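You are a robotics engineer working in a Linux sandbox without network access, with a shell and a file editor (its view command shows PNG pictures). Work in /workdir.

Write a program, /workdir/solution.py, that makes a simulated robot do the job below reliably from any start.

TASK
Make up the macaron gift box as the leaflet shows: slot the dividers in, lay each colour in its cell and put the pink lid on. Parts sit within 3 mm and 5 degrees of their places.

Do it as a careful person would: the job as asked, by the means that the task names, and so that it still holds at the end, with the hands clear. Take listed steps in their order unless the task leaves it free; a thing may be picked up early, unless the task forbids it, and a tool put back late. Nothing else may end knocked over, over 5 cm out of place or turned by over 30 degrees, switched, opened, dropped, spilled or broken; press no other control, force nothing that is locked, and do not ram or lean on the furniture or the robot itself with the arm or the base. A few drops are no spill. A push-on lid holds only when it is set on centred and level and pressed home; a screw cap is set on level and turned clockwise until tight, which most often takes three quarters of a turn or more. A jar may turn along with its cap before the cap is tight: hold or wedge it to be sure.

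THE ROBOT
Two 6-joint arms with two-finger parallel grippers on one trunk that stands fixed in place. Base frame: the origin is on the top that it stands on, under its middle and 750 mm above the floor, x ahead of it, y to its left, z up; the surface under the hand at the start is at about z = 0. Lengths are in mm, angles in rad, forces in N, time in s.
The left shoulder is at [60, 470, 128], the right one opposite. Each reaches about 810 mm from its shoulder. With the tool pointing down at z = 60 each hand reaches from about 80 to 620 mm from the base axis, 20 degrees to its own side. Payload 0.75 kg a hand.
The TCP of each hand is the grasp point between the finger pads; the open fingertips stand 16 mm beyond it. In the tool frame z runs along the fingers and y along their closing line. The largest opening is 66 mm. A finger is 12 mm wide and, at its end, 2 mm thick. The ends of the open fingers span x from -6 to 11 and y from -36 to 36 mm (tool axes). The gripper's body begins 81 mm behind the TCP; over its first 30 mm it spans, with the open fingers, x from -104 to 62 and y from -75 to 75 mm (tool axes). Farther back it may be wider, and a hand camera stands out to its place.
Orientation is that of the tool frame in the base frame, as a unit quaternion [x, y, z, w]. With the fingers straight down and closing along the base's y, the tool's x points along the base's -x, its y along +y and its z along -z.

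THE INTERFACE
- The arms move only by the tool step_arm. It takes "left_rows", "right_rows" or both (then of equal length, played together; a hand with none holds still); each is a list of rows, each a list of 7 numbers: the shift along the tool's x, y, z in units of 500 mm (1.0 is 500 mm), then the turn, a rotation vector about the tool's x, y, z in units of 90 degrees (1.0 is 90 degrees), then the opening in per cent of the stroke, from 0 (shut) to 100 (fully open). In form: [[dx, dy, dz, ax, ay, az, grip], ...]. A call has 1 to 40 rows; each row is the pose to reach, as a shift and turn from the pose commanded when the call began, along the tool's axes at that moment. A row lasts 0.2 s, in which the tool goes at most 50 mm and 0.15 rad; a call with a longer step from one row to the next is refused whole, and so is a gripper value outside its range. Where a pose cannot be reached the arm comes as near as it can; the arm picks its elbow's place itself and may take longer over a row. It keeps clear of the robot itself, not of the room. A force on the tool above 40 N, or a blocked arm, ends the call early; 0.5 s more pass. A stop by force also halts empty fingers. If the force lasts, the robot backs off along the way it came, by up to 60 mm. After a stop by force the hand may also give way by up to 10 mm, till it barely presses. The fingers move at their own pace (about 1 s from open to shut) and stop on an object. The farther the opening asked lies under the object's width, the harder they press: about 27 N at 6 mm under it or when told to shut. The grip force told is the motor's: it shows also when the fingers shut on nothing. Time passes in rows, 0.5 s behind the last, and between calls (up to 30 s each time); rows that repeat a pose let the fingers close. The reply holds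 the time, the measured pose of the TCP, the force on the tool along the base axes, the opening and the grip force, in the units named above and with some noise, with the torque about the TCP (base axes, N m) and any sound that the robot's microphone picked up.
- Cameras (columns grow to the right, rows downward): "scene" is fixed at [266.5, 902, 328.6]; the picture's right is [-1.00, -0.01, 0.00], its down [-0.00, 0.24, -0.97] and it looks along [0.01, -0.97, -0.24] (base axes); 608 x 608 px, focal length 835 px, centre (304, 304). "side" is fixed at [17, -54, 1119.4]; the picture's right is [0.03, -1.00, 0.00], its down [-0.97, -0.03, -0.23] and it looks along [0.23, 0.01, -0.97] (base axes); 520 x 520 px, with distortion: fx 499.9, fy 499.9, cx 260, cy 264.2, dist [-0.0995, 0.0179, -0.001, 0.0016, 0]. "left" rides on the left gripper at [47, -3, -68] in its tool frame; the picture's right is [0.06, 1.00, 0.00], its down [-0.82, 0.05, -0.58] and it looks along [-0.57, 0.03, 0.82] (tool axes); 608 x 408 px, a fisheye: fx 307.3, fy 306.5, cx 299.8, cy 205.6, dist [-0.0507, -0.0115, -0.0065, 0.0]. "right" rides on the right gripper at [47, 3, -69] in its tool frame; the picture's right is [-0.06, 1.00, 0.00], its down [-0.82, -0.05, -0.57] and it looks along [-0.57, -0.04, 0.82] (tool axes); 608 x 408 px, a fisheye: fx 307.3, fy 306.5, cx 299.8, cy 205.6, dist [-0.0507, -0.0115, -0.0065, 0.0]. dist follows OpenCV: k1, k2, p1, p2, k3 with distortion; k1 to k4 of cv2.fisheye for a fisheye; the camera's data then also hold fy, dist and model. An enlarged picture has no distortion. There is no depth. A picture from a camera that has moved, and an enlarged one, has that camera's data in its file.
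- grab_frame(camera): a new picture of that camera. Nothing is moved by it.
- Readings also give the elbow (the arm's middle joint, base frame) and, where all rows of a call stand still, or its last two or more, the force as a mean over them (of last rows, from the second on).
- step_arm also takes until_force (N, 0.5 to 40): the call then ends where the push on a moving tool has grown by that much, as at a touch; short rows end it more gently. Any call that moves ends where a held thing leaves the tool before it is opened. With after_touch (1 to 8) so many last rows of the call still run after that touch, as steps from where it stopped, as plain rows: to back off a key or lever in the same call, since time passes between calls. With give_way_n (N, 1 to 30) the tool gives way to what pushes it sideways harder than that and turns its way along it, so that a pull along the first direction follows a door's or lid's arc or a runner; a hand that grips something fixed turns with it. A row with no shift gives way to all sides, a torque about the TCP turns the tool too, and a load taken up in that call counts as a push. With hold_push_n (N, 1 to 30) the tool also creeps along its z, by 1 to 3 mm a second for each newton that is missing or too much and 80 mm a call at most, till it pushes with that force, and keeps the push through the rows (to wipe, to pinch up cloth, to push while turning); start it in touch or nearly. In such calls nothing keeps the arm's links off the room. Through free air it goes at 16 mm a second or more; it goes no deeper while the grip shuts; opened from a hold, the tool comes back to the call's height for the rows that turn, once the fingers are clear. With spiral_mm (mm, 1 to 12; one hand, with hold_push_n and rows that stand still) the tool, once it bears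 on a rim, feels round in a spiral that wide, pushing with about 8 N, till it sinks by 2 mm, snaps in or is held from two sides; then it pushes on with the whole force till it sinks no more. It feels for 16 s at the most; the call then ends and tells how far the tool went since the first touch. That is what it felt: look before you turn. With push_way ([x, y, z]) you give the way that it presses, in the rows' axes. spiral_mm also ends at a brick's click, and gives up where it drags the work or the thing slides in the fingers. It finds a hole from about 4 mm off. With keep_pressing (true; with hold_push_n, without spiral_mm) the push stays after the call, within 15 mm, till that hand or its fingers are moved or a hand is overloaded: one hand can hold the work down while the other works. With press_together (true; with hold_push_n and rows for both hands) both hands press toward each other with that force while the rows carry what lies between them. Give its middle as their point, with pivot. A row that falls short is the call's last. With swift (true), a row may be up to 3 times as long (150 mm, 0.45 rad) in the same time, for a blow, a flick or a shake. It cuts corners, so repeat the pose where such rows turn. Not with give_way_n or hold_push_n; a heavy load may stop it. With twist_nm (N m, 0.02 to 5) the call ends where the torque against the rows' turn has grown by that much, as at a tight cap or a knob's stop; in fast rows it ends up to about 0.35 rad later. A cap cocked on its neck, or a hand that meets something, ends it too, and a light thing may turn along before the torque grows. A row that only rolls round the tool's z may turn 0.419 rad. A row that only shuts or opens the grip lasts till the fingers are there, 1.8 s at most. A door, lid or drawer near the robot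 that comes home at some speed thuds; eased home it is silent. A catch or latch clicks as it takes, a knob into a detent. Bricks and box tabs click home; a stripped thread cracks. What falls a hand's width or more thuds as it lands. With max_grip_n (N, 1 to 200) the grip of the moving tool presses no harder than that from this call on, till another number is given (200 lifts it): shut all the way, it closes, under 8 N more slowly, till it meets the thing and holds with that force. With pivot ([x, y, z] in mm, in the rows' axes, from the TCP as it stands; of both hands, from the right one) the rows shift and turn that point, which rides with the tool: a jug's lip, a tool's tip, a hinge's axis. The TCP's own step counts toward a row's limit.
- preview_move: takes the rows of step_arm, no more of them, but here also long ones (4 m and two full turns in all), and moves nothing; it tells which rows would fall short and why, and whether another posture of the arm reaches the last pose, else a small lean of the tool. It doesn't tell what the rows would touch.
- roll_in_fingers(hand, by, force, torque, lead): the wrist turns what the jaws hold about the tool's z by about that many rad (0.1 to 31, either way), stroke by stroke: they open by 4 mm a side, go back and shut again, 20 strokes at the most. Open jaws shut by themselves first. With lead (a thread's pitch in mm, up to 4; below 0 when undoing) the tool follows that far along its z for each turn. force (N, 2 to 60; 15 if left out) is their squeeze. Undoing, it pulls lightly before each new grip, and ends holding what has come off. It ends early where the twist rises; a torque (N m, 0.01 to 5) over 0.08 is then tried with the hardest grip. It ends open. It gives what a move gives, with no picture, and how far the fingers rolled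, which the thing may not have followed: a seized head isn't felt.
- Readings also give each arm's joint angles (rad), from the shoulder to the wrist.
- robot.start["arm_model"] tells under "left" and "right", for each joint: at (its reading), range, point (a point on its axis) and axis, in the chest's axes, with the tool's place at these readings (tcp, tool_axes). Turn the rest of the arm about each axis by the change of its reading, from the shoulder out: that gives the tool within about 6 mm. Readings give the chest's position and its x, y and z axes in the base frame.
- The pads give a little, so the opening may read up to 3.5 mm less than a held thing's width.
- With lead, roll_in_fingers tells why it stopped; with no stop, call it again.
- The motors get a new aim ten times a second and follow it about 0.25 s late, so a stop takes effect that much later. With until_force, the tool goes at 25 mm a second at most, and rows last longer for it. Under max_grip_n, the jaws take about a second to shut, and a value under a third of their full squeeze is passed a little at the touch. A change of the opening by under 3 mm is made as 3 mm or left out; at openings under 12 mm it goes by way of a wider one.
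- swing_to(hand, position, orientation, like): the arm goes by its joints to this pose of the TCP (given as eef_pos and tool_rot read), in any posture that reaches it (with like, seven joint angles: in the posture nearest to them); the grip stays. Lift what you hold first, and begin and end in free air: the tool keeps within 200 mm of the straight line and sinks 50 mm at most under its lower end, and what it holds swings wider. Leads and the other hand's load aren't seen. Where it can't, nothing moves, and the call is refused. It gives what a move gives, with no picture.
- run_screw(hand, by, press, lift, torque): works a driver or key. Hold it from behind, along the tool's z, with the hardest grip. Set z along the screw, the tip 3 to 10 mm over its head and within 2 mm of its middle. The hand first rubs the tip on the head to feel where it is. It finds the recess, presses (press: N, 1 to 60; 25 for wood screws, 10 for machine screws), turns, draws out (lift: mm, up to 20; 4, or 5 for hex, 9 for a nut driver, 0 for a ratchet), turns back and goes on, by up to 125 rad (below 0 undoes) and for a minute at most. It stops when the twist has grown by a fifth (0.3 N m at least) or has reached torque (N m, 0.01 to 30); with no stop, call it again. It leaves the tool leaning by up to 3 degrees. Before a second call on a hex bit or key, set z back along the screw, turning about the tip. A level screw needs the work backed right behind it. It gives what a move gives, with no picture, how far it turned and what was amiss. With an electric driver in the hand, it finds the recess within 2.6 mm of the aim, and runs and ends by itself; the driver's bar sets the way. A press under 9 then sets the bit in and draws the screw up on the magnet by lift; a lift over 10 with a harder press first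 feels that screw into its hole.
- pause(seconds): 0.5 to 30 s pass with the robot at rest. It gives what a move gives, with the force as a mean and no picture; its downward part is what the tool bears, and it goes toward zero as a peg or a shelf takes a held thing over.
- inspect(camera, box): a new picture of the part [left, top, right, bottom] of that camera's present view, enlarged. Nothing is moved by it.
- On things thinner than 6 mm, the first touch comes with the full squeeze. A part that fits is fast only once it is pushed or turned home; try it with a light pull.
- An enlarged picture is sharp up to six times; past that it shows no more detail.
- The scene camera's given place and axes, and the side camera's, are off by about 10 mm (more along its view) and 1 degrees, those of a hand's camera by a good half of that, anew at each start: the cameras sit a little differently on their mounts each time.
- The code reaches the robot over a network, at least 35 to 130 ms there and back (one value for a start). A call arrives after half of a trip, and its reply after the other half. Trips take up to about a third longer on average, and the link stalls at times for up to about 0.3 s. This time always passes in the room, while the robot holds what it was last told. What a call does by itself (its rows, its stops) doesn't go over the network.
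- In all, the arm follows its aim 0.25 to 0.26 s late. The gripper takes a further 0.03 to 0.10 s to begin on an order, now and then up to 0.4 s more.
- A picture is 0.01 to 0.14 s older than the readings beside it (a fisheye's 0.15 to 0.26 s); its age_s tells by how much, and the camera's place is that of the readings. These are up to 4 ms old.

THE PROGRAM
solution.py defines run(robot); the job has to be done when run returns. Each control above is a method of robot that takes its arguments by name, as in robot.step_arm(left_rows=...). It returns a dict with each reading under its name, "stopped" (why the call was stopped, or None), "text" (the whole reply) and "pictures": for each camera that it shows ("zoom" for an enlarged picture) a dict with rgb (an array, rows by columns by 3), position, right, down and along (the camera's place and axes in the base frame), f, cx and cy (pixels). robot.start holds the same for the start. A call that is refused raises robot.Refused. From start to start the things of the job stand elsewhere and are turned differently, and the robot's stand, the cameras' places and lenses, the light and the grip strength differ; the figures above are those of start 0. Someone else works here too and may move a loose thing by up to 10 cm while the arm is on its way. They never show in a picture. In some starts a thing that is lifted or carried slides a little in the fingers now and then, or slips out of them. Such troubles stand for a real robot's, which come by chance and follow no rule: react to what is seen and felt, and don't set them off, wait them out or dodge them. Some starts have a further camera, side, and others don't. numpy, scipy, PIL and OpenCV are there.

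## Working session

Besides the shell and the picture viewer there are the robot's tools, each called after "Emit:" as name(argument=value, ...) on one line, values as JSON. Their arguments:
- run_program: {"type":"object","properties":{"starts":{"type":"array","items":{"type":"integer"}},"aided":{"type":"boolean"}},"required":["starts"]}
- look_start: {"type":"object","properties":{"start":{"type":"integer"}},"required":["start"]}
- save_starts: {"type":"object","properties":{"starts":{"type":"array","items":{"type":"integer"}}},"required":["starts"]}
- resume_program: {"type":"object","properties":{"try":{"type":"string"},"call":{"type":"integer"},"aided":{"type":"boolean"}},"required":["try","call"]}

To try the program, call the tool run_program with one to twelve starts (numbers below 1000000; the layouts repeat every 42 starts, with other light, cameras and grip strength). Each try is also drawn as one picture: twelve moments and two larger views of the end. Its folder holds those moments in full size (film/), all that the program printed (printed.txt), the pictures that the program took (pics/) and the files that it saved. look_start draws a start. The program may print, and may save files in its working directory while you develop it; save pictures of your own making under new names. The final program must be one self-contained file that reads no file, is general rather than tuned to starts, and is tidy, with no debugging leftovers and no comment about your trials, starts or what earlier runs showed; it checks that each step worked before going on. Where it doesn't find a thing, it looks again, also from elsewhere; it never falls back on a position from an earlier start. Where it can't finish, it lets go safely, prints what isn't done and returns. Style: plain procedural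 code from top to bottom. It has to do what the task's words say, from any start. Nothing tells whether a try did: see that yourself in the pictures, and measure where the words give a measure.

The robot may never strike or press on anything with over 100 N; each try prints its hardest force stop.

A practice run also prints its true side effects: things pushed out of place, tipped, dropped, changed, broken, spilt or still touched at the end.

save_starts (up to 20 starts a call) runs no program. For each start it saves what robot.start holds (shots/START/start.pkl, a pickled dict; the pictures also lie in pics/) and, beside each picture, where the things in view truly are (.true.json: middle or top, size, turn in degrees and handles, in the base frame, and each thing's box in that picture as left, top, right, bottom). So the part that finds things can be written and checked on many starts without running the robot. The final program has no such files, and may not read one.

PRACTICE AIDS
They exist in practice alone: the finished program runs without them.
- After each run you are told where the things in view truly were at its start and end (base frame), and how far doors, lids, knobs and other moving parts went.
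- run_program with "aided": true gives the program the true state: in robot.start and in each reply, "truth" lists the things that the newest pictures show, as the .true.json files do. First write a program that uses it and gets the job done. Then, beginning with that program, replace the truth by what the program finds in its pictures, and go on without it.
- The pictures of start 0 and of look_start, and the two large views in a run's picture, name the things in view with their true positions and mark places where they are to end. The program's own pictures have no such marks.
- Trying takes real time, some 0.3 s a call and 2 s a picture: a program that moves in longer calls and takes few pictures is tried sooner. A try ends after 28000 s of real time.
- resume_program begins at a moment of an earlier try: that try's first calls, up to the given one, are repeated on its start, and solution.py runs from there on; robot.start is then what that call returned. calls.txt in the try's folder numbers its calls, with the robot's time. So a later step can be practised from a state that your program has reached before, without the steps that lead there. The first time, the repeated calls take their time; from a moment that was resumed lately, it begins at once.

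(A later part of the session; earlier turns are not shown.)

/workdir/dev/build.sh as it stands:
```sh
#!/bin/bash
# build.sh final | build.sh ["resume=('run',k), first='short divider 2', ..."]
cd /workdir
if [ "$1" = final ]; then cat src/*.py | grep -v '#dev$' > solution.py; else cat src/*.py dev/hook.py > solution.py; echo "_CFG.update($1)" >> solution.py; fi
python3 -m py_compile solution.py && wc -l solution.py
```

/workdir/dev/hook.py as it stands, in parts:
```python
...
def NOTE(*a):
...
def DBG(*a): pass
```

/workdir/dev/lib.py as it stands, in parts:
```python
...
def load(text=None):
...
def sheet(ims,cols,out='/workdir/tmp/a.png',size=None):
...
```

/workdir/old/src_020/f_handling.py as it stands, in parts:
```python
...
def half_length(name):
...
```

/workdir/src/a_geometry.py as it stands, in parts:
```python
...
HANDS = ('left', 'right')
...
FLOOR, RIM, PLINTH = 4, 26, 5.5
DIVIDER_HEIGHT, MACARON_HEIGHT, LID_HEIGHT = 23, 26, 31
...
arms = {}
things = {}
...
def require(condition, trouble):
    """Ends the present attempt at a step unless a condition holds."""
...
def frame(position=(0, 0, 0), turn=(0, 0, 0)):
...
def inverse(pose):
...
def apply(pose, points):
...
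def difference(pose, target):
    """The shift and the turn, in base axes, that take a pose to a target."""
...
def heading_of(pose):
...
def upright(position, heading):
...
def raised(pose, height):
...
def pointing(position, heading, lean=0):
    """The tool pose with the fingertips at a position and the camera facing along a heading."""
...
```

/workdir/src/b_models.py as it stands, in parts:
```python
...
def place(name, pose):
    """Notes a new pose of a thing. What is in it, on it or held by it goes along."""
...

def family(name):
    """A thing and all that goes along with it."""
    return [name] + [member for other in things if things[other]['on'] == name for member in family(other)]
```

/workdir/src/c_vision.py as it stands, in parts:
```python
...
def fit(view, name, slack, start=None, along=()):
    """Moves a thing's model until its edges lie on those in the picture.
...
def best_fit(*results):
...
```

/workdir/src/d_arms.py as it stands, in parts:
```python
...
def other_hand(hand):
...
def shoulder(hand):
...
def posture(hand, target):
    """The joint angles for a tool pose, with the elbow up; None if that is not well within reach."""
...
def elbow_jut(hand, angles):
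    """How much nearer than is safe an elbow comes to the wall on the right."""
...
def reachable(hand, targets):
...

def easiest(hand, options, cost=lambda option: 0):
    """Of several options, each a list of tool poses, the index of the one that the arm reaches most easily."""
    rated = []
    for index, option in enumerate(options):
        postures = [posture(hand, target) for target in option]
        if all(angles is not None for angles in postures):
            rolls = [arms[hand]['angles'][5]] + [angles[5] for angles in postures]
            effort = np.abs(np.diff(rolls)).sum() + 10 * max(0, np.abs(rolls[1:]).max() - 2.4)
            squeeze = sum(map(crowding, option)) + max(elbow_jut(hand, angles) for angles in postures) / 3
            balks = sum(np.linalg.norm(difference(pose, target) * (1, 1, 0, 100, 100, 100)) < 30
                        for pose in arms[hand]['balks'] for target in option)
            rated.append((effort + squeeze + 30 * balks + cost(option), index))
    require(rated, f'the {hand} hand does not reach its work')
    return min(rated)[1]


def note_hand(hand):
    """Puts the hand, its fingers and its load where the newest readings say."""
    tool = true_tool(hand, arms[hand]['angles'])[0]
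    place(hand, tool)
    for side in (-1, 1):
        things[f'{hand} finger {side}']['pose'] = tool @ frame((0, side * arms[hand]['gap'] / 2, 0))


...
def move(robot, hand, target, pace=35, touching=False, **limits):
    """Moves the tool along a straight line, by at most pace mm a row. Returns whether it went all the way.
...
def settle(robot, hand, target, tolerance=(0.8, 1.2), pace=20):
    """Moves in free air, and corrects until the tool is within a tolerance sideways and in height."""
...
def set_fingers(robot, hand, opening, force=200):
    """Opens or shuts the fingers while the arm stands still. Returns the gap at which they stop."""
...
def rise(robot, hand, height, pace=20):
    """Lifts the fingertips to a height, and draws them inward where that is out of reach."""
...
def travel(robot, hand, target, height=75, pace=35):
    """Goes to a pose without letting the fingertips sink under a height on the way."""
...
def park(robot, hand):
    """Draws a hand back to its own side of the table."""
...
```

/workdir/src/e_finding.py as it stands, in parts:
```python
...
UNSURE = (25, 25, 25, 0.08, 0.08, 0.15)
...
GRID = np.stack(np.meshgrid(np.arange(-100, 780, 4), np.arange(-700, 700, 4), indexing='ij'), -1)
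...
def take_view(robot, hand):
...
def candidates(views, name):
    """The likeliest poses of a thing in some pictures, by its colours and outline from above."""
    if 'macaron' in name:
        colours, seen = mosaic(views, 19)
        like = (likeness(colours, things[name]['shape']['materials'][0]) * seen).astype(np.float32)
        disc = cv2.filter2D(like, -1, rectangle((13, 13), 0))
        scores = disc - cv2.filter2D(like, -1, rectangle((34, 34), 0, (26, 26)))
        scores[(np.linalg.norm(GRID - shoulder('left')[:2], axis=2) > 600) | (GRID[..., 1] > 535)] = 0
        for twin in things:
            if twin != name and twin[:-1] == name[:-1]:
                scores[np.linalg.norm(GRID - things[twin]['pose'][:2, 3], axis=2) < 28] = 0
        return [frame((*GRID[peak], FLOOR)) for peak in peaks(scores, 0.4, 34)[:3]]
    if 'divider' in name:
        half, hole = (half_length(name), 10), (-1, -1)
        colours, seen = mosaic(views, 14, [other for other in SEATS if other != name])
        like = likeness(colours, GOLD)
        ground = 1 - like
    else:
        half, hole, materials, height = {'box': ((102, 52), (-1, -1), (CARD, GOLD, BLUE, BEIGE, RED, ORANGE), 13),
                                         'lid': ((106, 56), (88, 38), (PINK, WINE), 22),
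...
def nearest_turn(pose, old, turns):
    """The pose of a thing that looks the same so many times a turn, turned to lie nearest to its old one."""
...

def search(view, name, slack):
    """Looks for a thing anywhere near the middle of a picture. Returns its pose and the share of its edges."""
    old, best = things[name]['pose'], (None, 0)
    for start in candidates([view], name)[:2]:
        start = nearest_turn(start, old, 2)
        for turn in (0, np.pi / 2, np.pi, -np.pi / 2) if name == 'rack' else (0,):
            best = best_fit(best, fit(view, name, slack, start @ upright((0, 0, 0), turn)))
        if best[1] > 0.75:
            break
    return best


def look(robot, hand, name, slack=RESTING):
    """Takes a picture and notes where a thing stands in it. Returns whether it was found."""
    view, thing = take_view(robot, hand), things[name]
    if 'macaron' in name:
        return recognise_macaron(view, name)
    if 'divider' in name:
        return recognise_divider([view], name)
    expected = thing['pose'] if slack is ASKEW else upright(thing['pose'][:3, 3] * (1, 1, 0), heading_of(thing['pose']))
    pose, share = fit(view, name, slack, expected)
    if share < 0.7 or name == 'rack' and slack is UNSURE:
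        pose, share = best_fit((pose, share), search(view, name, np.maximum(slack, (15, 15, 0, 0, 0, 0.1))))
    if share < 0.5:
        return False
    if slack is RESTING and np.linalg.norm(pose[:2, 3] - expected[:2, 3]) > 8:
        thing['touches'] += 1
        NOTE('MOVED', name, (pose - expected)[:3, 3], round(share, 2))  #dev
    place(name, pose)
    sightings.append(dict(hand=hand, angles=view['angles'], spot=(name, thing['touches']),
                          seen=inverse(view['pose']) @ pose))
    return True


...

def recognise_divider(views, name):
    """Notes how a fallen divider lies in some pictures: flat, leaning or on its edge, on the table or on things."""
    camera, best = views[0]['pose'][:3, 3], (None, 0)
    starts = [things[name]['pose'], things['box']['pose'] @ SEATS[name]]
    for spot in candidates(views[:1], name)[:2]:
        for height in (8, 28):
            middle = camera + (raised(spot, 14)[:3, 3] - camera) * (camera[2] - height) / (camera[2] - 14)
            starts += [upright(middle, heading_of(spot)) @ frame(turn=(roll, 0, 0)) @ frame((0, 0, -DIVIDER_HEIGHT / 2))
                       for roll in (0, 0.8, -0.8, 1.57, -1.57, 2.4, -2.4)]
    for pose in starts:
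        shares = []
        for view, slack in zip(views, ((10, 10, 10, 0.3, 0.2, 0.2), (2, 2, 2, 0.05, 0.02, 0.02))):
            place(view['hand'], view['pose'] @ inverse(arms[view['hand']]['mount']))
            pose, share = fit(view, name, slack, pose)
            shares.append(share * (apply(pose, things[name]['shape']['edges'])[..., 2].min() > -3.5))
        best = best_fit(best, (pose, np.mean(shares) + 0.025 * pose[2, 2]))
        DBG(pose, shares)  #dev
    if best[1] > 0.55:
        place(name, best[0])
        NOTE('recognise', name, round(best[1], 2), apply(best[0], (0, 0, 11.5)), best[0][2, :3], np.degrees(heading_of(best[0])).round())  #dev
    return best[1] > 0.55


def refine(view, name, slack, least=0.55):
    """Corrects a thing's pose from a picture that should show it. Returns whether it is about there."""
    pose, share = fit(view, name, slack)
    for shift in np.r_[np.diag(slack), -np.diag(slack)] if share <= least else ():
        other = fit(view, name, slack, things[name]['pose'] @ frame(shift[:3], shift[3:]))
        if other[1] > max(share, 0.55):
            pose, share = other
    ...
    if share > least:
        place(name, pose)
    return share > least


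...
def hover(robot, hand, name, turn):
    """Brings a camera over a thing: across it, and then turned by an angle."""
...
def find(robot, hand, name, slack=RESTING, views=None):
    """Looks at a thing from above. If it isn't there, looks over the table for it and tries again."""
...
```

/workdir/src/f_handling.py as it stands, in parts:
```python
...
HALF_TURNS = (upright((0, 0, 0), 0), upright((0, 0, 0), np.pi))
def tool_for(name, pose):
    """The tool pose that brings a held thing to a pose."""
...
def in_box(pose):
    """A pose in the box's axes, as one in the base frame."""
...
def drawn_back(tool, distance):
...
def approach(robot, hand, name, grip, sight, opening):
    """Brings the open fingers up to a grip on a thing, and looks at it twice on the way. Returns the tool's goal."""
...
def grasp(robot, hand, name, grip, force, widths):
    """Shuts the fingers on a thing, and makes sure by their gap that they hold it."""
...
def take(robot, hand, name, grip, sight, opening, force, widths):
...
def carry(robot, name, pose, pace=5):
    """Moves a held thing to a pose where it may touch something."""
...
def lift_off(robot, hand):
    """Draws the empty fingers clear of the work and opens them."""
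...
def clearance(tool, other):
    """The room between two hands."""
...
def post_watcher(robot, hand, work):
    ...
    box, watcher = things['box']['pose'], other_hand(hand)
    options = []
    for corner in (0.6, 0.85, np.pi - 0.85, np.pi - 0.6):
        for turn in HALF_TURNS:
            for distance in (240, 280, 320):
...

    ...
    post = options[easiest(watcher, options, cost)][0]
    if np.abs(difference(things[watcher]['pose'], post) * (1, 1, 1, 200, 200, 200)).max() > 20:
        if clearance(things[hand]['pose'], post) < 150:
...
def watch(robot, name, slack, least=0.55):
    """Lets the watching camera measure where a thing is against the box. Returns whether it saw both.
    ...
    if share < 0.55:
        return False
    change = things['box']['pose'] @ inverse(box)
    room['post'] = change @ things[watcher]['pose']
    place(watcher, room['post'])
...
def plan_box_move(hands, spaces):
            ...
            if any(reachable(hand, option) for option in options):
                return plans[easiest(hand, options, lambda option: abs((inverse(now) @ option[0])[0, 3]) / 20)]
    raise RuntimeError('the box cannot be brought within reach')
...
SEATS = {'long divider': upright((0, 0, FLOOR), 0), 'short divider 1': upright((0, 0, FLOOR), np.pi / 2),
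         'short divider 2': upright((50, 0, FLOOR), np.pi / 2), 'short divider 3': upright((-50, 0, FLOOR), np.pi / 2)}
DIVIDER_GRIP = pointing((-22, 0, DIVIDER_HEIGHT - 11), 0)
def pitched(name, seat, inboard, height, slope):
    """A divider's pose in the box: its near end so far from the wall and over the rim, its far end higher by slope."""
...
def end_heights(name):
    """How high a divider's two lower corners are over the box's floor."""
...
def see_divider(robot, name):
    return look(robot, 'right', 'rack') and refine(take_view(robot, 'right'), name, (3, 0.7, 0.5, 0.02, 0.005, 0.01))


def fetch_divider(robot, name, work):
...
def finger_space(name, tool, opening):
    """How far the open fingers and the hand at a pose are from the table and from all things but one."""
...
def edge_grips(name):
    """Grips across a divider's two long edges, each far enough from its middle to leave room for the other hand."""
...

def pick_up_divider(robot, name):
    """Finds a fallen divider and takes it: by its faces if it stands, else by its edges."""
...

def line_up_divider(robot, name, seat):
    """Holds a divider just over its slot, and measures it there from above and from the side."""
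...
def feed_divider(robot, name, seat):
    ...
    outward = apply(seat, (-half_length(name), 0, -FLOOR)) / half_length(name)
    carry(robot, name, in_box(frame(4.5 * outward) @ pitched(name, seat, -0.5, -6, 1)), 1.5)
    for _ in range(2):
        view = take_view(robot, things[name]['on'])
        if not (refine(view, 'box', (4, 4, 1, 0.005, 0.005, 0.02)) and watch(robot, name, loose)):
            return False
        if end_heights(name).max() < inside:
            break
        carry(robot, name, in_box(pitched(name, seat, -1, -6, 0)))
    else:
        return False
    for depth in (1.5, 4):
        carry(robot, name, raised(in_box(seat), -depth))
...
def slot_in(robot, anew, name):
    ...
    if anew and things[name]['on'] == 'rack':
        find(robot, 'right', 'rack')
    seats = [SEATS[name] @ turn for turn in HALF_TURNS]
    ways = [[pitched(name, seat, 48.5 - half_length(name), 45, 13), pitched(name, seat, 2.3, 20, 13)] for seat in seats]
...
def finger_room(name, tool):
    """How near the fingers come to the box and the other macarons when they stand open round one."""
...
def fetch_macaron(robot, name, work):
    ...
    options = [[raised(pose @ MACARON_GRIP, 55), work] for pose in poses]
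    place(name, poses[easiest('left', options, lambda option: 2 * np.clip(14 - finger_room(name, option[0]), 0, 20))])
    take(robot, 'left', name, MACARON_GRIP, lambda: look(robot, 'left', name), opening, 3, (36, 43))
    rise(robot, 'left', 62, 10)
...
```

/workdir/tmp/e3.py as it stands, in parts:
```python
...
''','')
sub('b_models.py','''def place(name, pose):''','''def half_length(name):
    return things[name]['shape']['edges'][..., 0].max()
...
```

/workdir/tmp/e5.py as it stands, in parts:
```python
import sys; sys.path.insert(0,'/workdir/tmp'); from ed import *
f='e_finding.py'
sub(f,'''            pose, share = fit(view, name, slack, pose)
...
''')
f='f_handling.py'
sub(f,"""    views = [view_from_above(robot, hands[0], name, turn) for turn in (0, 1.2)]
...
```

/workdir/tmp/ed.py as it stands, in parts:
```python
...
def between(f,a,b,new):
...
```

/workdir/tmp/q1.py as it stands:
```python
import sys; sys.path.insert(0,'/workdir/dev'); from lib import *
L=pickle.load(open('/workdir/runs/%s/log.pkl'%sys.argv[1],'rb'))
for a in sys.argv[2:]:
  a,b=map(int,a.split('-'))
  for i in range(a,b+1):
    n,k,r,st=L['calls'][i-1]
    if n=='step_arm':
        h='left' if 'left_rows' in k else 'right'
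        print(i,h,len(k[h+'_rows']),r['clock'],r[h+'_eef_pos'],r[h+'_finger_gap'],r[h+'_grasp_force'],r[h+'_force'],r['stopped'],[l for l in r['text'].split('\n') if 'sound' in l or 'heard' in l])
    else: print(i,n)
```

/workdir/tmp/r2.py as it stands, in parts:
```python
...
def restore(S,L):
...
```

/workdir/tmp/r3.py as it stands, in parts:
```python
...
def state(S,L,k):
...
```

View /workdir/tmp/a.png

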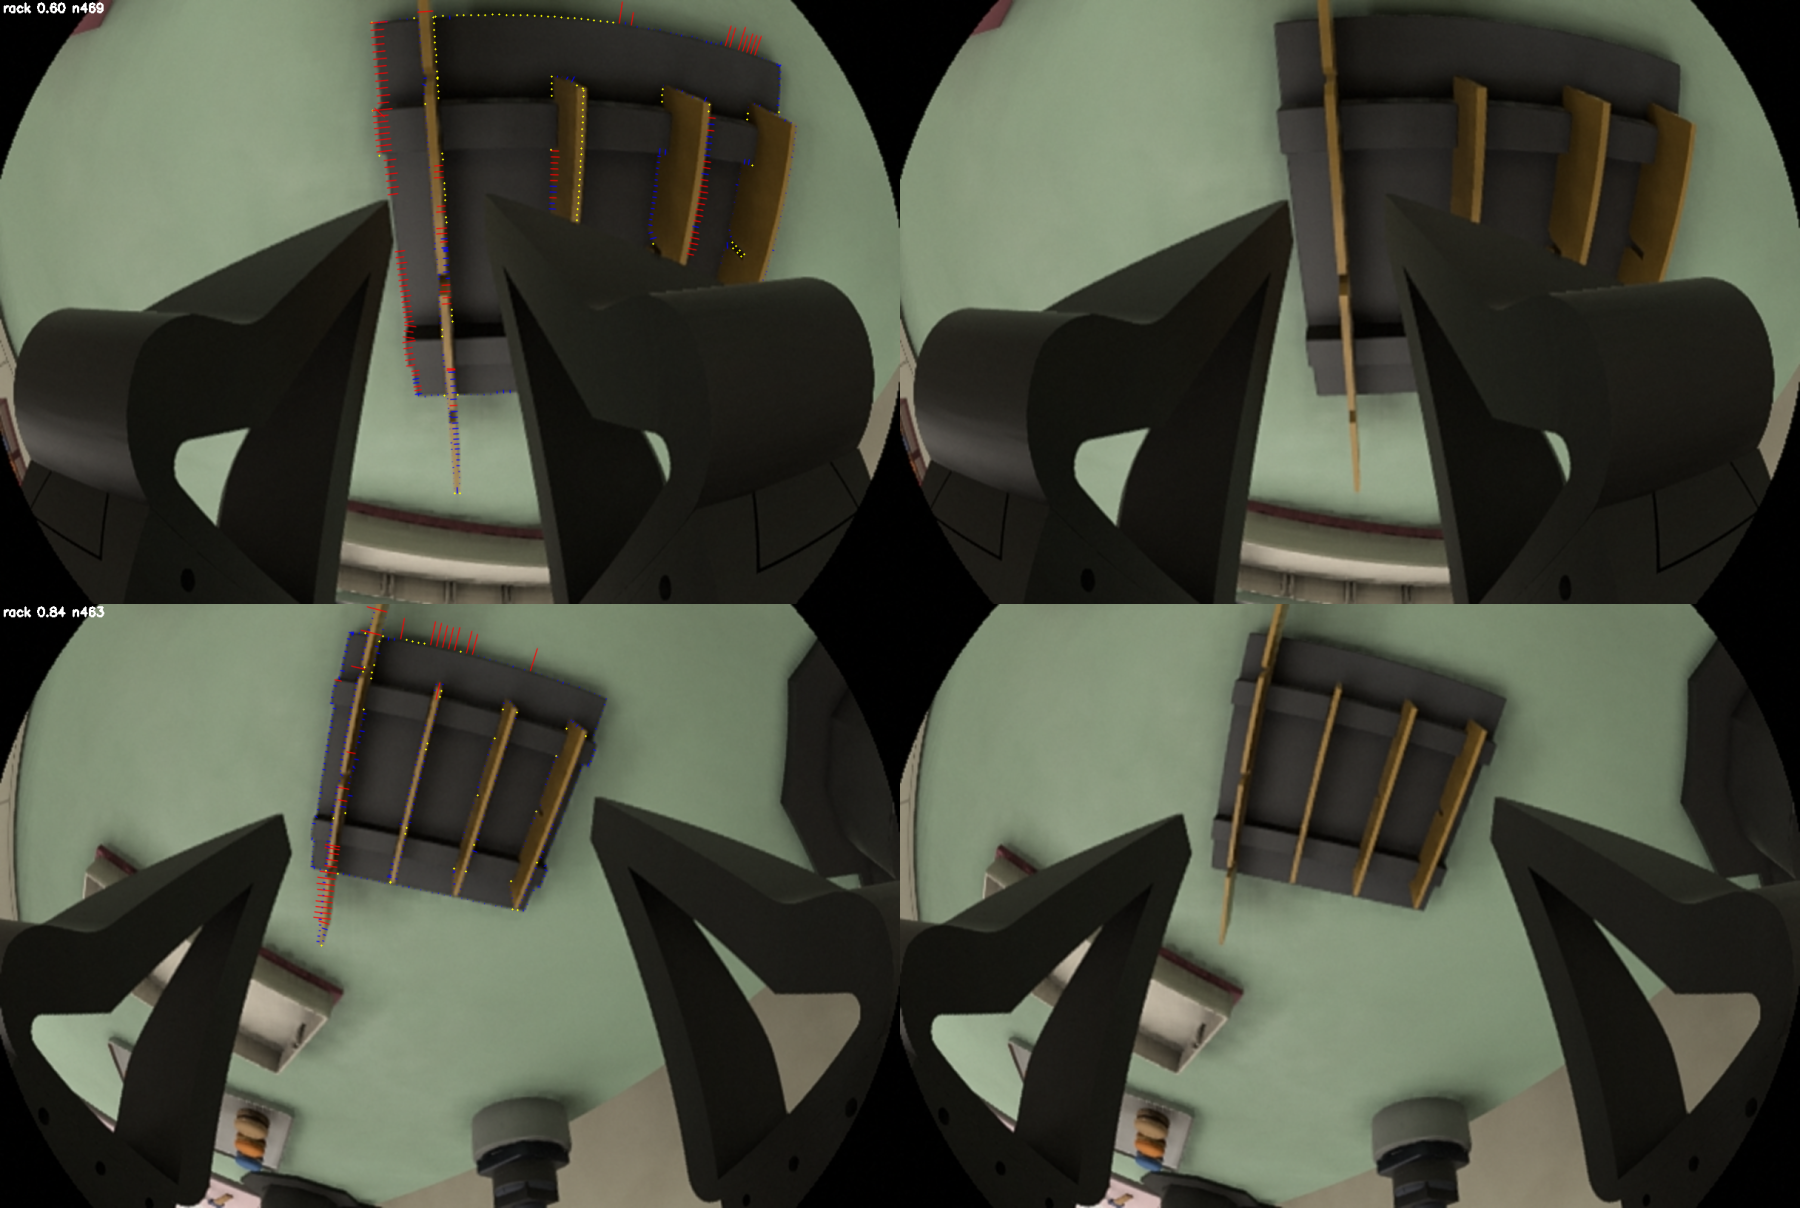

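```bash
cd /workdir && python3 tmp/q1.py 024_start1 314-332; grep -E "^\[(3[0-7][0-9])\]" runs/024_start1/notes.txt | cut -c1-160
```

```text
314 right 21 641.0 [217.2, -411.3, 192.1] 66.0 0.1 [1.4, 1.1, 1.8] None []
315 grab_frame
316 right 8 648.5 [224.1, -327.3, 90.9] 66.0 0.1 [0.5, 0.3, 1.4] None []
317 right 2 649.6 [224.4, -327.6, 86.8] 66.0 0.0 [1.3, 1.8, 0.6] None []
318 grab_frame
319 right 3 651.0 [225.0, -329.2, 48.2] 30.9 0.1 [0.2, 1.0, 2.2] None []
320 grab_frame
321 right 3 652.5 [225.4, -329.0, 37.3] 30.9 0.2 [0.0, 0.1, 0.8] None []
322 right 2 653.6 [225.8, -328.9, 38.5] 30.9 0.0 [-0.9, 0.0, -1.4] None []
323 right 2 654.6 [226.6, -329.4, 36.3] 30.9 0.0 [-3.2, -1.0, 0.1] None []
324 right 2 655.7 [227.2, -329.4, 37.9] 30.9 0.0 [2.2, -0.2, -1.6] None []
325 right 5 657.4 [227.7, -329.0, 32.8] 31.9 2.4 [-4.9, -5.8, 27.1] None []
326 right 3 661.1 [224.4, -329.5, 32.7] 22.8 5.9 [-1.1, 0.0, 5.7] stopped in row 3 (right hand): the force on the tool passed its limit at 42 N (the readings are from after the stop); the commanded pose is now the measured one []
327 right 1 661.9 [224.4, -329.5, 32.7] 22.6 5.9 [-0.6, -1.1, 1.9] None []
328 right 7 664.0 [224.9, -328.4, 54.6] 22.6 5.2 [-0.4, -0.2, -2.1] None []
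329 right 6 665.9 [224.0, -328.7, 93.6] 22.6 5.9 [-0.9, -0.2, -1.7] None []
330 grab_frame
331 right 2 667.4 [223.8, -329.1, 103.0] 22.6 5.9 [-0.3, -0.2, -3.3] None []
332 right 40 676.4 [261.0, -192.3, 105.2] 22.6 5.5 [-1.4, -1.5, 0.4] None []
[301] take short divider 3 1.0 [ 0.    0.21 -0.99]
[303] PRACTICE DROP short divider 3
[304] cut short right the held thing left the tool 
[304] TROUBLE the short divider 3 slipped out of the fingers 
[311] recognise short divider 3 0.91 [ 225.76 -360.87   18.34] [0.04 1.   0.05] 103.0
[315] recognise short divider 3 0.92 [ 225.99 -360.06   18.01] [-0.01  1.    0.06] 102.0
[315] plan right 12 3.884323843061523
[318] refine right short divider 3 0.98 [-1.59  0.03 -0.36  0.04 -0.13 -0.52]
[320] refine right short divider 3 0.98 [ 0.32 -0.69  0.11  1.07 -0.15  0.03]
[326] cut short right stopped in row 3 (right hand): the force on the tool passed its limit at 42 N (the readings are from after the stop); the commanded pose i
[327] take short divider 3 22.6 [ 0.03 -2.74  3.52]
[330] refine right short divider 3 1.0 [-0.73  0.34  0.03  1.46 -0.1   0.04]
[335] refine left short divider 3 0.98 [ 0.41  0.19 -1.26  0.3   0.8   0.16]
[337] refine left short divider 3 1.0 [ 0.26 -0.66  0.05  0.11 -0.    0.37]
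[339] refine left short divider 3 0.98 [-0.13  0.33  0.02 -0.05 -0.   -0.04]
[348] take short divider 3 1.0 [ 0.52 -0.55  0.24]
[361] refine left box 0.99 [-0.65  0.24  0.08 -0.1   0.    0.02]
[362] watch box 0.98 [ 0.57  1.72  1.99  0.3   0.55 -0.08]
[362] refine right short divider 3 0.99 [-0.68 -0.25 -0.92 -0.01  2.89  0.17]
[364] refine left box 0.98 [ 0.43  0.14  0.12 -0.   -0.05  0.04]
[365] watch box 0.98 [-0.19 -0.11 -0.04  0.05  0.04 -0.04]
[365] refine right short divider 3 0.99 [-0.17 -0.23  0.26  0.    0.01  0.16]
[366] carry [ 1.15  0.73 -0.74  0.1  -0.1   0.1 ] 1.0
[367] carry [ 4.13  2.31  3.9   0.08 -1.16  0.2 ] 1.0
[368] refine left box 0.99 [-1.84  3.03 -0.31 -0.1   0.08 -1.06]
[369] watch box 0.98 [ 0.37  0.57  0.12  0.07 -0.12  0.02]
[369] refine right short divider 3 0.99 [ 0.14 -0.21 -0.39  0.12 -0.17  0.4 ]
[370] carry [ 4.24  0.99  4.9   0.44 -0.86 -0.06] 1.0
[371] refine left box 0.98 [ 0.11  0.17  0.23  0.14 -0.05 -0.11]
[372] watch box 0.98 [ 0.11 -0.17 -0.25 -0.13  0.04  0.06]
[372] refine right short divider 3 0.96 [-0.11 -0.07  0.15 -0.1  -0.11 -0.25]
[373] carry [ 4.25  0.68  4.57  0.13 -1.11 -0.12] 1.0
[373] again [19.64 21.51]
[376] refine left box 0.98 [-0.23  0.65 -0.01 -0.02 -0.   -0.11]
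[377] watch box 0.99 [ 0.88 -0.29  0.26  0.04 -0.03 -0.02]
[377] refine right short divider 3 1.0 [-0.03 -0.14  0.3   0.02 -0.38  0.09]
[378] carry [ 1.27  0.63  0.45 -0.02 -0.06  0.08] 1.0
[379] carry [ 4.34  1.47  4.19  0.29 -0.69  0.43] 1.0
```

```bash
cd /workdir && for d in runs/020* runs/021* runs/023* runs/024*; do echo "$(basename $d): $(grep -E 'again' $d/notes.txt | tr '\n' ' ')"; done; sed -n '/take long/,/take blue/p' runs/021_start11/notes.txt | grep -E "carry|left at|refine right box" | cut -c1-120 | head -50
```

```text
020_start10: [128] again [-0.17 -0.39] 
020_start15: 
020_start27: 
020_start5: 
020_start8: [202] again [20.25 21.72] 
020_start9: 
021_start11: 
021_start12: 
021_start13: 
021_start14: 
021_start16: 
021_start17: [62] again [20.29 32.56] 
021_start18: 
021_start19: 
021_start20: 
021_start21: 
023_start1: 
023_start2: 
023_start3: 
023_start4: [116] again [19.57 31.67] 
024_start1: [373] again [19.64 21.51] [385] again [19.32 20.76] [397] again [18.46 19.98] 
024_start2: 
024_start3: 
024_start4: 
[86] refine right box 1.0 [ 0.12  0.31  0.29 -0.02  0.   -0.12]
[88] carry [-1.24 -1.    2.07  0.03 -0.01 -0.13] 0.9
[89] carry [-0.31 -0.56 -0.46  0.05 -0.3  -0.11] 0.9
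[90] refine right box 0.99 [ 4.96  0.23  0.08 -0.02 -0.06  0.02]
[92] carry [-0.92 -0.87  1.48 -0.12  0.01 -0.3 ] 0.9
[98] left at [-0.95  0.95]
[116] refine right box 0.97 [-0.05  0.29  0.   -0.01 -0.04 -0.06]
[118] carry [ 0.81 -0.03  1.45 -0.04  0.04  0.4 ] 1.2
[119] carry [-0.26 -0.93  0.84 -0.28 -0.34 -0.25] 1.2
[120] refine right box 0.98 [ 0.63 -5.69  0.03  0.07  0.02  0.02]
[122] carry [-1.67  0.31  1.78  0.15  0.07 -0.07] 1.2
[128] left at [0.29 0.14]
[150] refine right box 0.9 [ 0.    0.09  0.05  0.04 -0.04  0.01]
[152] carry [ 0.41 -0.48  1.74 -0.03 -0.08  0.03] 0.9
[153] carry [ 0.77  0.65  2.46 -0.22 -0.29 -0.08] 0.9
[154] refine right box 0.97 [ 3.96 -4.53  0.44  0.03 -0.   -0.52]
[156] carry [ 1.02 -0.64  1.55 -0.1  -0.33 -0.02] 0.9
[157] refine right box 0.96 [ 1.02 -0.9  -0.25  0.14  0.08 -0.13]
[159] carry [ 0.85 -0.81  2.23 -0.23 -0.3   0.01] 0.9
[165] left at [-0.21  0.46]
[187] refine right box 0.92 [-0.42 -0.15  0.12 -0.13  0.01 -0.03]
[189] carry [ 0.94 -1.15  1.93 -0.08  0.04 -0.29] 0.9
[190] carry [ 0.53 -2.13  2.06 -0.06 -0.58 -0.2 ] 0.9
[191] refine right box 0.93 [-2.57 -3.77  0.35  0.21  0.19  0.78]
[193] carry [ 0.18  0.96  1.66  0.07 -0.06  0.33] 0.9
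[199] left at [0.21 0.88]
```

```bash
cd /workdir && cp -r src old/src_024 && cat > tmp/e6.py <<'E'
import sys; sys.path.insert(0,'/workdir/tmp'); from ed import *
between('d_arms.py','def easiest','def note_hand','''def easiest(hand, options, costs=None):
    """Of several options, each a list of tool poses, the index of the one that the arm reaches most easily."""
    rated = []
    for index, option in enumerate(options):
        postures = [posture(hand, target) for target in option]
        if all(angles is not None for angles in postures):
            rolls = [arms[hand]['angles'][5]] + [angles[5] for angles in postures]
            effort = np.abs(np.diff(rolls)).sum() + 10 * max(0, np.abs(rolls[1:]).max() - 2.4)
            squeeze = sum(map(crowding, option)) + max(elbow_jut(hand, angles) for angles in postures) / 3
            balks = sum(np.linalg.norm(difference(pose, target) * (1, 1, 0, 100, 100, 100)) < 30
                        for pose in arms[hand]['balks'] for target in option)
            rated.append((effort + squeeze + 30 * balks + (costs[index] if costs else 0), index))
    require(rated, f'the {hand} hand does not reach its work')
    return min(rated)[1]


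''')
between('e_finding.py','def search','def look(','''def search(view, name, slack, any_way_round):
    """Looks for a thing anywhere near the middle of a picture. Returns its pose and the share of its edges."""
    old, best = things[name]['pose'], (None, 0)
    for start in candidates([view], name)[:2]:
        start = nearest_turn(start, old, 4 if name == 'rack' else 2)
        for turn in range(4 if any_way_round else 1):
            best = best_fit(best, fit(view, name, slack, start @ upright((0, 0, 0), turn * np.pi / 2)))
        if best[1] > 0.75:
            break
    return best


''')
sub('e_finding.py','''    if share < 0.7 or name == 'rack' and slack is UNSURE:
        pose, share = best_fit((pose, share), search(view, name, np.maximum(slack, (15, 15, 0, 0, 0, 0.1))))
''','''    any_way_round = name == 'rack' and slack is UNSURE
    if share < 0.7 or any_way_round:
        wider = np.maximum(slack, (15, 15, 0, 0, 0, 0.1))
        pose, share = best_fit((pose, share), search(view, name, wider, any_way_round))
''')
between('e_finding.py','def recognise_divider','def refine','''def rate_divider(views, name, pose):
    """Fits a divider to one or two pictures. Returns its pose, and a score that slightly prefers it right way up."""
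    shares = []
    for view, slack in zip(views, ((10, 10, 10, 0.3, 0.2, 0.2), (2, 2, 2, 0.05, 0.02, 0.02))):
        place(view['hand'], view['pose'] @ inverse(arms[view['hand']]['mount']))
        pose, share = fit(view, name, slack, pose)
        shares.append(share)
    corners = apply(pose, things[name]['shape']['edges'].reshape(-1, 3))
    apart = min(np.linalg.norm(apply(things[other]['pose'], things[other]['shape']['centre']) - corners.mean(0))
                + 100 * (half_length(other) != half_length(name)) for other in SEATS if other != name)
    DBG(pose, shares)  #dev
    return pose, (np.mean(shares) + 0.025 * pose[2, 2]) * (corners[:, 2].min() > -3.5 and apart > 12)


def recognise_divider(views, name):
    """Notes how a fallen divider lies in some pictures: flat, leaning or on its edge, on the table or on things."""
    camera, middle = views[0]['pose'][:3, 3], frame((0, 0, DIVIDER_HEIGHT / 2))

    def rolled(pose, angle):
        return pose @ middle @ frame(turn=(angle, 0, 0)) @ inverse(middle)

    starts = [things[name]['pose'], things['box']['pose'] @ SEATS[name]]
    for spot in candidates(views[:1], name)[:2]:
        for height in (8, 28):
            point = camera + (raised(spot, 14)[:3, 3] - camera) * (camera[2] - height) / (camera[2] - 14)
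            standing = upright(point, heading_of(spot)) @ inverse(middle)
            starts += [rolled(standing, roll) for roll in (0, 0.8, -0.8, 1.57, -1.57, 2.4, -2.4)]
    best = best_fit(*(rate_divider(views, name, start) for start in starts))
    best = best_fit(best, rate_divider(views, name, rolled(best[0], np.pi)))
    if best[1] > 0.55:
        place(name, best[0])
        NOTE('recognise', name, round(best[1], 2), apply(best[0], (0, 0, 11.5)), best[0][2, :3], np.degrees(heading_of(best[0])).round())  #dev
    return best[1] > 0.55


''')
f='f_handling.py'
sub(f,'''    return look(robot, 'right', 'rack') and refine(take_view(robot, 'right'), name, (3, 0.7, 0.5, 0.02, 0.005, 0.01))
''','''    look(robot, 'right', 'rack')
    return refine(take_view(robot, 'right'), name, (3, 0.7, 0.5, 0.02, 0.005, 0.01))
''')
sub(f,"        find(robot, 'right', 'rack')\n","        find(robot, 'right', 'rack', UNSURE)\n")
between(f,'    options = []\n    for corner in','    if np.abs(difference(things[watcher]','''    aims = [box @ turn @ upright((0, 0, 0), corner) for corner in (0.6, 0.85, -0.85, -0.6) for turn in HALF_TURNS]
    posts = [pointing(apply(aim, (-distance, 0, 90)), heading_of(aim), 0.3) for aim in aims for distance in (240, 280, 320)]
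    costs = [max(0, 50 - clearance(post, work)) + np.linalg.norm((post - box)[:3, 3]) / 100 for post in posts]
    post = posts[easiest(watcher, [[post] for post in posts], costs)]
''')
sub(f,"return plans[easiest(hand, options, lambda option: abs((inverse(now) @ option[0])[0, 3]) / 20)]","return plans[easiest(hand, options, [abs(grip[0, 3]) / 20 for _, grip, _ in plans])]")
sub(f,"    place(name, poses[easiest('left', options, lambda option: 2 * np.clip(14 - finger_room(name, option[0]), 0, 20))])\n",
"    costs = [2 * np.clip(14 - finger_room(name, option[0]), 0, 20) for option in options]\n    place(name, poses[easiest('left', options, costs)])\n")
between(f,'def pick_up_divider','def line_up_divider','''def plan_divider_grip(name, hands):
    """The first of some hands that reaches a fallen divider, its grip with most room, and the fingers' opening."""
    pose = things[name]['pose']
    grips = [(turn @ DIVIDER_GRIP, 12) for turn in HALF_TURNS] + [(grip, 31) for grip in edge_grips(name)]
    grips = [(grip, opening) for grip, opening in grips if (pose @ grip)[2, 2] < -0.6]
    options = [[drawn_back(pose @ grip, 55), pose @ grip] for grip, _ in grips]
    costs = [10 * max(0, 2.5 - finger_space(name, drawn_back(pose @ grip, 6), opening)) + abs(grip[0, 3]) / 20
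             for grip, opening in grips]
    NOTE('plan', len(costs), min(costs, default=None))  #dev
    for hand in hands:
        if any(reachable(hand, option) for option in options):
            return (hand, *grips[easiest(hand, options, costs)])
    raise RuntimeError(f'the {name} lies where it cannot be taken')


def pick_up_divider(robot, name):
    """Finds a fallen divider and takes it: by its faces if it stands, else lightly by its edges."""
    hands = sorted(HANDS, key=lambda hand: np.linalg.norm(things[name]['pose'][:3, 3] - shoulder(hand)))
    find(robot, hands[0], name)
    views = []
    for turn in (0, 1.2):
        hover(robot, hands[0], name, turn)
        views.append(take_view(robot, hands[0]))
    require(recognise_divider(views, name), f'the {name} is not to be seen')
    hand, grip, opening = plan_divider_grip(name, hands)
    park(robot, other_hand(hand))

    def sight():
        return refine(take_view(robot, hand), name, (3, 3, 1.5, 0.03, 0.01, 0.03), 0.4)

    if opening < DIVIDER_HEIGHT:
        place(name, things[name]['pose'] @ grip @ inverse(DIVIDER_GRIP))
        take(robot, hand, name, DIVIDER_GRIP, sight, opening, 200, (0.35, 4))
    else:
        target = approach(robot, hand, name, grip, sight, opening)
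        settle(robot, hand, drawn_back(target, 9), pace=8)
        move(robot, hand, target, 3, touching=True)
        move(robot, hand, things[hand]['pose'], touching=True)
        grasp(robot, hand, name, grip, 8, (19, 26))
    move(robot, hand, drawn_back(things[hand]['pose'], 20), 5, touching=True)
    rise(robot, hand, 75, 10)


def hand_over(robot, name):
    """Tilts a divider that is held by its edges toward the other hand, which takes it by its faces."""
    giver, thing = things[name]['on'], things[name]
    taker = other_hand(giver)

    def sight(hand=taker, slack=(2, 3, 0.3, 0.02, 0.002, 0.02), least=0.4):
        return refine(take_view(robot, hand), name, slack, least)

    require(sight(giver, (3, 3, 3, 0.08, 0.08, 0.03), 0.3), f'the {name} is not to be seen in the fingers')
    within = inverse(thing['pose']) @ things[giver]['pose']
    if within[0, 3] < 0:
        place(name, thing['pose'] @ HALF_TURNS[1])
    lean = np.sign(within[0, 3] * within[1, 3]) * np.pi / 4
    poses = [upright((300, y, 95), heading + turn) @ frame(turn=(lean, 0, 0))
             for y in (-130, -60, 0) for heading in (0.2, 0, -0.2) for turn in (0, np.pi)]
    poses = [pose for pose in poses if pose[1, 2] * shoulder(taker)[1] > 0 and reachable(giver, [tool_for(name, pose)])]
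    options = [[drawn_back(pose @ DIVIDER_GRIP, 55), pose @ DIVIDER_GRIP] for pose in poses]
    pose = poses[easiest(taker, options, [pose[1, 3] / 40 for pose in poses])]
    park(robot, taker)
    require(travel(robot, giver, tool_for(name, pose), 85, 20), f'the {giver} hand does not reach the other')
    travel(robot, taker, thing['pose'] @ frame((0, 60 * np.sign(lean), 0)) @ drawn_back(DIVIDER_GRIP, 100))
    require(sight(taker, (8, 8, 8, 0.06, 0.06, 0.06), 0.55), f'the {name} is not to be seen')
    take(robot, taker, name, DIVIDER_GRIP, sight, 14, 200, (0.35, 4))
    arms[giver]['load'] = None
    thing['taken_at'] = raised(in_box(SEATS[name]), RIM - FLOOR) @ DIVIDER_GRIP
    set_fingers(robot, giver, 36)
    lift_off(robot, giver)
    park(robot, giver)


''')
between(f,"    carry(robot, name, in_box(frame(4.5 * outward)","    else:\n        return False\n    for depth",'''    for _ in range(2):
        for draw, slope in ((1.5, 12), (5, 1)):
            carry(robot, name, in_box(frame(draw * outward) @ pitched(name, seat, -0.5, -6, slope)), 1.5)
        view = take_view(robot, things[name]['on'])
        if not (refine(view, 'box', (4, 4, 1, 0.005, 0.005, 0.02)) and watch(robot, name, loose)):
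            return False
        NOTE('fed', end_heights(name))  #dev
        if end_heights(name).max() < inside:
            break
''')
E
python3 tmp/e6.py && dev/build.sh "" && cat tmp/t3.py
```

```text
1821 solution.py
import sys; sys.path.insert(0,'/workdir/tmp'); from r3 import *
for run,n,ks in (('023_start2','short divider 1',(162,164)),('023_start4','short divider 2',(222,224)),('023_start1','long divider',(92,94)),('023_start2','long divider',(94,96)),('023_start3','long divider',(91,93)),('023_start4','short divider 1',(153,155)),('023_start4','long divider',(89,91))):
    L=log(run); S=restore(load(),L); v=state(S,L,ks[0]); v2=state(S,L,ks[1]); R=[]
    S.DBG=lambda p,s:R.append((np.mean(s),np.array(s),S.apply(p,(0,0,11.5)),p[2,:3]))
    t=time.time(); print(run,ks); S.recognise_divider([v,v2],n)
    seen=[]
    for r in sorted(R,key=lambda r:-r[0]):
        if not any(abs(r[3][2]-q[3][2])<.1 and np.linalg.norm(r[2]-q[2])<4 for q in seen): seen.append(r)
    for r in seen[:3]: print('    ',*r[1:])
    print('   t',round(time.time()-t))
L=log('023_start3'); S=restore(load(),L); v=state(S,L,177); n='short divider 1'
S.refine(v,n,(3, 0.7, 0.5, 0.02, 0.005, 0.01)); print(np.array([t[5] for t in S.traces]))
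```

```bash
cd /workdir && cat > tmp/e7.py <<'E'
import sys; sys.path.insert(0,'/workdir/tmp'); from ed import *
between('e_finding.py',"    corners = apply(pose, things[name]['shape']['edges'].reshape","def recognise_divider",'''    centre = things[name]['shape']['centre']
    sunk = apply(pose, things[name]['shape']['edges'])[..., 2].min() < -3.5
    mistaken = any(np.linalg.norm(apply(things[twin]['pose'], centre) - apply(pose, centre)) < 12
                   for twin in twins(name))
    DBG(pose, shares)  #dev
    return pose, 0 if sunk or mistaken else np.mean(shares) + 0.025 * pose[2, 2]


''')
sub('e_finding.py','''        for twin in things:
            if twin != name and twin[:-1] == name[:-1]:
                scores[np.linalg.norm(GRID - things[twin]['pose'][:2, 3], axis=2) < 28] = 0
''','''        for twin in twins(name):
            scores[np.linalg.norm(GRID - things[twin]['pose'][:2, 3], axis=2) < 28] = 0
''')
sub('b_models.py','def family(name):','''def twins(name):
    """The other things of a kind: their names differ only in the number at the end."""
    return [other for other in things if other != name and other[:-1] == name[:-1]]


def family(name):''')
E
python3 tmp/e7.py && dev/build.sh "" && grep -E "recognise|TROUB|PRACT" runs/024_start4/notes.txt runs/024_start3/notes.txt | cut -c1-170
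```

```text
1826 solution.py
runs/024_start4/notes.txt:[52] TROUBLE the box is no longer where it was 
runs/024_start4/notes.txt:[99] PRACTICE DROP long divider
runs/024_start4/notes.txt:[100] TROUBLE the long divider slipped out of the fingers 
runs/024_start4/notes.txt:[108] recognise long divider 1.0 [ 196.78 -303.63   18.9 ] [-0.01  0.01  1.  ] 57.0
runs/024_start4/notes.txt:[112] recognise long divider 1.0 [ 196.71 -303.09   20.8 ] [ 0.   -0.03  1.  ] 57.0
runs/024_start4/notes.txt:[166] PRACTICE DROP short divider 1
runs/024_start4/notes.txt:[167] TROUBLE the short divider 1 slipped out of the fingers 
runs/024_start4/notes.txt:[174] recognise short divider 1 1.02 [ 116.83 -251.34   24.43] [-0.02 -0.06  1.  ] 57.0
runs/024_start4/notes.txt:[178] recognise short divider 1 0.93 [ 192.61 -174.07   19.69] [-0.14 -0.03 -0.99] 69.0
runs/024_start4/notes.txt:[178] TROUBLE the left hand does not reach its work 
runs/024_start4/notes.txt:[182] recognise short divider 1 1.02 [ 193.77 -175.23   14.49] [-0.09  0.02  1.  ] 69.0
runs/024_start4/notes.txt:[186] recognise short divider 1 1.01 [ 193.09 -174.23   15.31] [-0.12  0.02  0.99] 69.0
runs/024_start4/notes.txt:[238] PRACTICE DROP short divider 2
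runs/024_start4/notes.txt:[239] TROUBLE the short divider 2 slipped out of the fingers 
runs/024_start4/notes.txt:[247] recognise short divider 2 0.92 [269.36   3.55  15.83] [-0.07  0.05  1.  ] 92.0
runs/024_start4/notes.txt:[251] recognise short divider 2 0.82 [266.97   3.55  15.39] [-0.08  0.02  1.  ] 90.0
runs/024_start4/notes.txt:[305] PRACTICE DROP short divider 3
runs/024_start4/notes.txt:[306] TROUBLE the short divider 3 slipped out of the fingers 
runs/024_start4/notes.txt:[312] recognise short divider 3 0.98 [162.18 -39.08  36.06] [0.03 0.   1.  ] 85.0
runs/024_start4/notes.txt:[316] recognise short divider 3 0.92 [161.25 -37.48  35.27] [0.02 0.01 1.  ] 84.0
runs/024_start3/notes.txt:[82] PRACTICE DROP long divider
runs/024_start3/notes.txt:[83] TROUBLE the long divider slipped out of the fingers 
runs/024_start3/notes.txt:[90] recognise long divider 1.02 [ 353.38 -255.3    26.2 ] [-0.02  0.01  1.  ] 94.0
runs/024_start3/notes.txt:[94] recognise long divider 1.01 [ 353.52 -254.8    26.83] [-0.01  0.01  1.  ] 94.0
runs/024_start3/notes.txt:[138] PRACTICE DROP short divider 1
runs/024_start3/notes.txt:[139] TROUBLE the short divider 1 slipped out of the fingers 
runs/024_start3/notes.txt:[147] recognise short divider 1 1.02 [ 331.68 -286.89   18.71] [-0.01  0.01  1.  ] 84.0
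runs/024_start3/notes.txt:[151] recognise short divider 1 1.0 [ 331.73 -286.28   19.03] [-0.    0.02  1.  ] 83.0
runs/024_start3/notes.txt:[205] PRACTICE DROP short divider 2
runs/024_start3/notes.txt:[206] TROUBLE the short divider 2 slipped out of the fingers 
runs/024_start3/notes.txt:[215] recognise short divider 2 0.85 [264.83   9.51  13.97] [0.05 0.02 1.  ] 91.0
runs/024_start3/notes.txt:[219] recognise short divider 2 0.82 [265.13   8.92  14.11] [ 0.12 -0.06  0.99] 91.0
runs/024_start3/notes.txt:[272] PRACTICE DROP short divider 3
runs/024_start3/notes.txt:[273] TROUBLE the short divider 3 slipped out of the fingers 
runs/024_start3/notes.txt:[281] recognise short divider 3 1.0 [ 256.45 -251.72   26.3 ] [ 0.14 -0.02  0.99] 84.0
runs/024_start3/notes.txt:[285] recognise short divider 3 1.0 [ 257.74 -250.83   25.17] [ 0.12 -0.02  0.99] 84.0
```

```bash
cd /workdir && cat > tmp/t3.py <<'E'
import sys; sys.path.insert(0,'/workdir/tmp'); from r3 import *
for run,n,ks in (('024_start2','long divider',(124,126)),('024_start4','short divider 1',(174,)),('024_start4','short divider 1',(176,178)),('024_start1','short divider 3',(313,315)),('023_start2','short divider 1',(162,164)),('023_start4','short divider 2',(222,224))):
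    L=log(run); S=restore(load(),L); vs=[state(S,L,k) for k in ks]; R=[]
    S.DBG=lambda p,s:R.append((np.mean(s),np.array(s),S.apply(p,(0,0,11.5)),p[2,:3]))
    t=time.time(); print(run,ks); S.recognise_divider(vs,n)
    seen=[]
    for r in sorted(R,key=lambda r:-r[0]):
        if not any(abs(r[3][2]-q[3][2])<.1 and np.linalg.norm(r[2]-q[2])<4 for q in seen): seen.append(r)
    for r in seen[:3]: print('    ',*r[1:])
    print('   t',round(time.time()-t))
E
python3 tmp/t3.py
```

```text
024_start2 (124, 126)
recognise long divider 0.97 [ 318.58 -185.94    9.09] [ 0.01 -0.41  0.91] 120.0
     [0.99 0.99] [ 318.5  -185.96    9.71] [-0.    0.41 -0.91]
     [0.97 0.94] [ 318.58 -185.94    9.09] [ 0.01 -0.41  0.91]
     [0.94 0.93] [ 317.89 -185.91   13.34] [-0.04 -0.4   0.92]
   t 6
024_start4 (174,)
recognise short divider 1 1.01 [ 193.58 -175.64   15.7 ] [-0.08  0.02  1.  ] 69.0
     [1.] [ 116.83 -251.34   24.43] [-0.02 -0.06  1.  ]
     [0.98] [ 194.23 -176.1    13.95] [-0.11  0.02  0.99]
     [0.98] [ 200.29 -179.83   -0.85] [-0.07  0.78 -0.62]
   t 6
024_start4 (176, 178)
recognise short divider 1 0.97 [ 192.77 -173.69   20.28] [-0.17  0.04  0.98] 69.0
     [0.91 1.  ] [ 192.61 -174.07   19.69] [-0.14 -0.03 -0.99]
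     [0.9 1. ] [ 193.08 -172.98   10.17] [-0.06 -0.    1.  ]
     [0.93 0.96] [ 192.69 -173.7     6.38] [-0.02  0.01 -1.  ]
   t 6
024_start1 (313, 315)
recognise short divider 3 0.92 [ 225.99 -360.06   18.01] [-0.01  1.    0.06] 102.0
     [0.91 0.93] [ 225.99 -360.06   18.01] [-0.01  1.    0.06]
     [0.97 0.82] [ 234.38 -357.05   10.9 ] [0.12 0.08 0.99]
     [0.92 0.86] [ 225.96 -360.02   17.81] [0.04 0.91 0.41]
   t 4
023_start2 (162, 164)
recognise short divider 1 0.85 [215.93   9.73  12.16] [0.02 0.04 1.  ] 90.0
     [0.84 0.85] [212.51   8.4    2.61] [ 0.01 -0.59 -0.81]
     [0.88 0.78] [215.93   9.73  12.16] [0.02 0.04 1.  ]
     [0.84 0.78] [217.31   8.43   8.05] [ 0.03 -0.01  1.  ]
   t 5
023_start4 (222, 224)
recognise short divider 2 0.75 [266.02   2.19  14.32] [-0.02  0.    1.  ] 89.0
     [0.93 0.79] [267.15   3.34   8.55] [-0.03  0.02  1.  ]
     [0.9  0.81] [262.61   3.01   3.37] [-0.05 -0.58 -0.81]
     [0.78 0.68] [261.03   5.94   6.54] [-0.02  0.69  0.73]
   t 6
```

```bash
cd /workdir && cat > tmp/t6.py <<'E'
import sys; sys.path.insert(0,'/workdir/dev'); from show import *
ims=[]
L=log('024_start2')
for k in (124,126):
    f=[f for f in L['fits'] if f[0]==k or f[0]==126][-1]; p=pic(L,k)
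    ims.append(cv2.resize(p['rgb'][20:260,150:450,::-1],None,fx=3,fy=3,interpolation=cv2.INTER_CUBIC))
sheet(ims,2,size=900)
E
python3 tmp/t6.py
```

```text
(no output)
```

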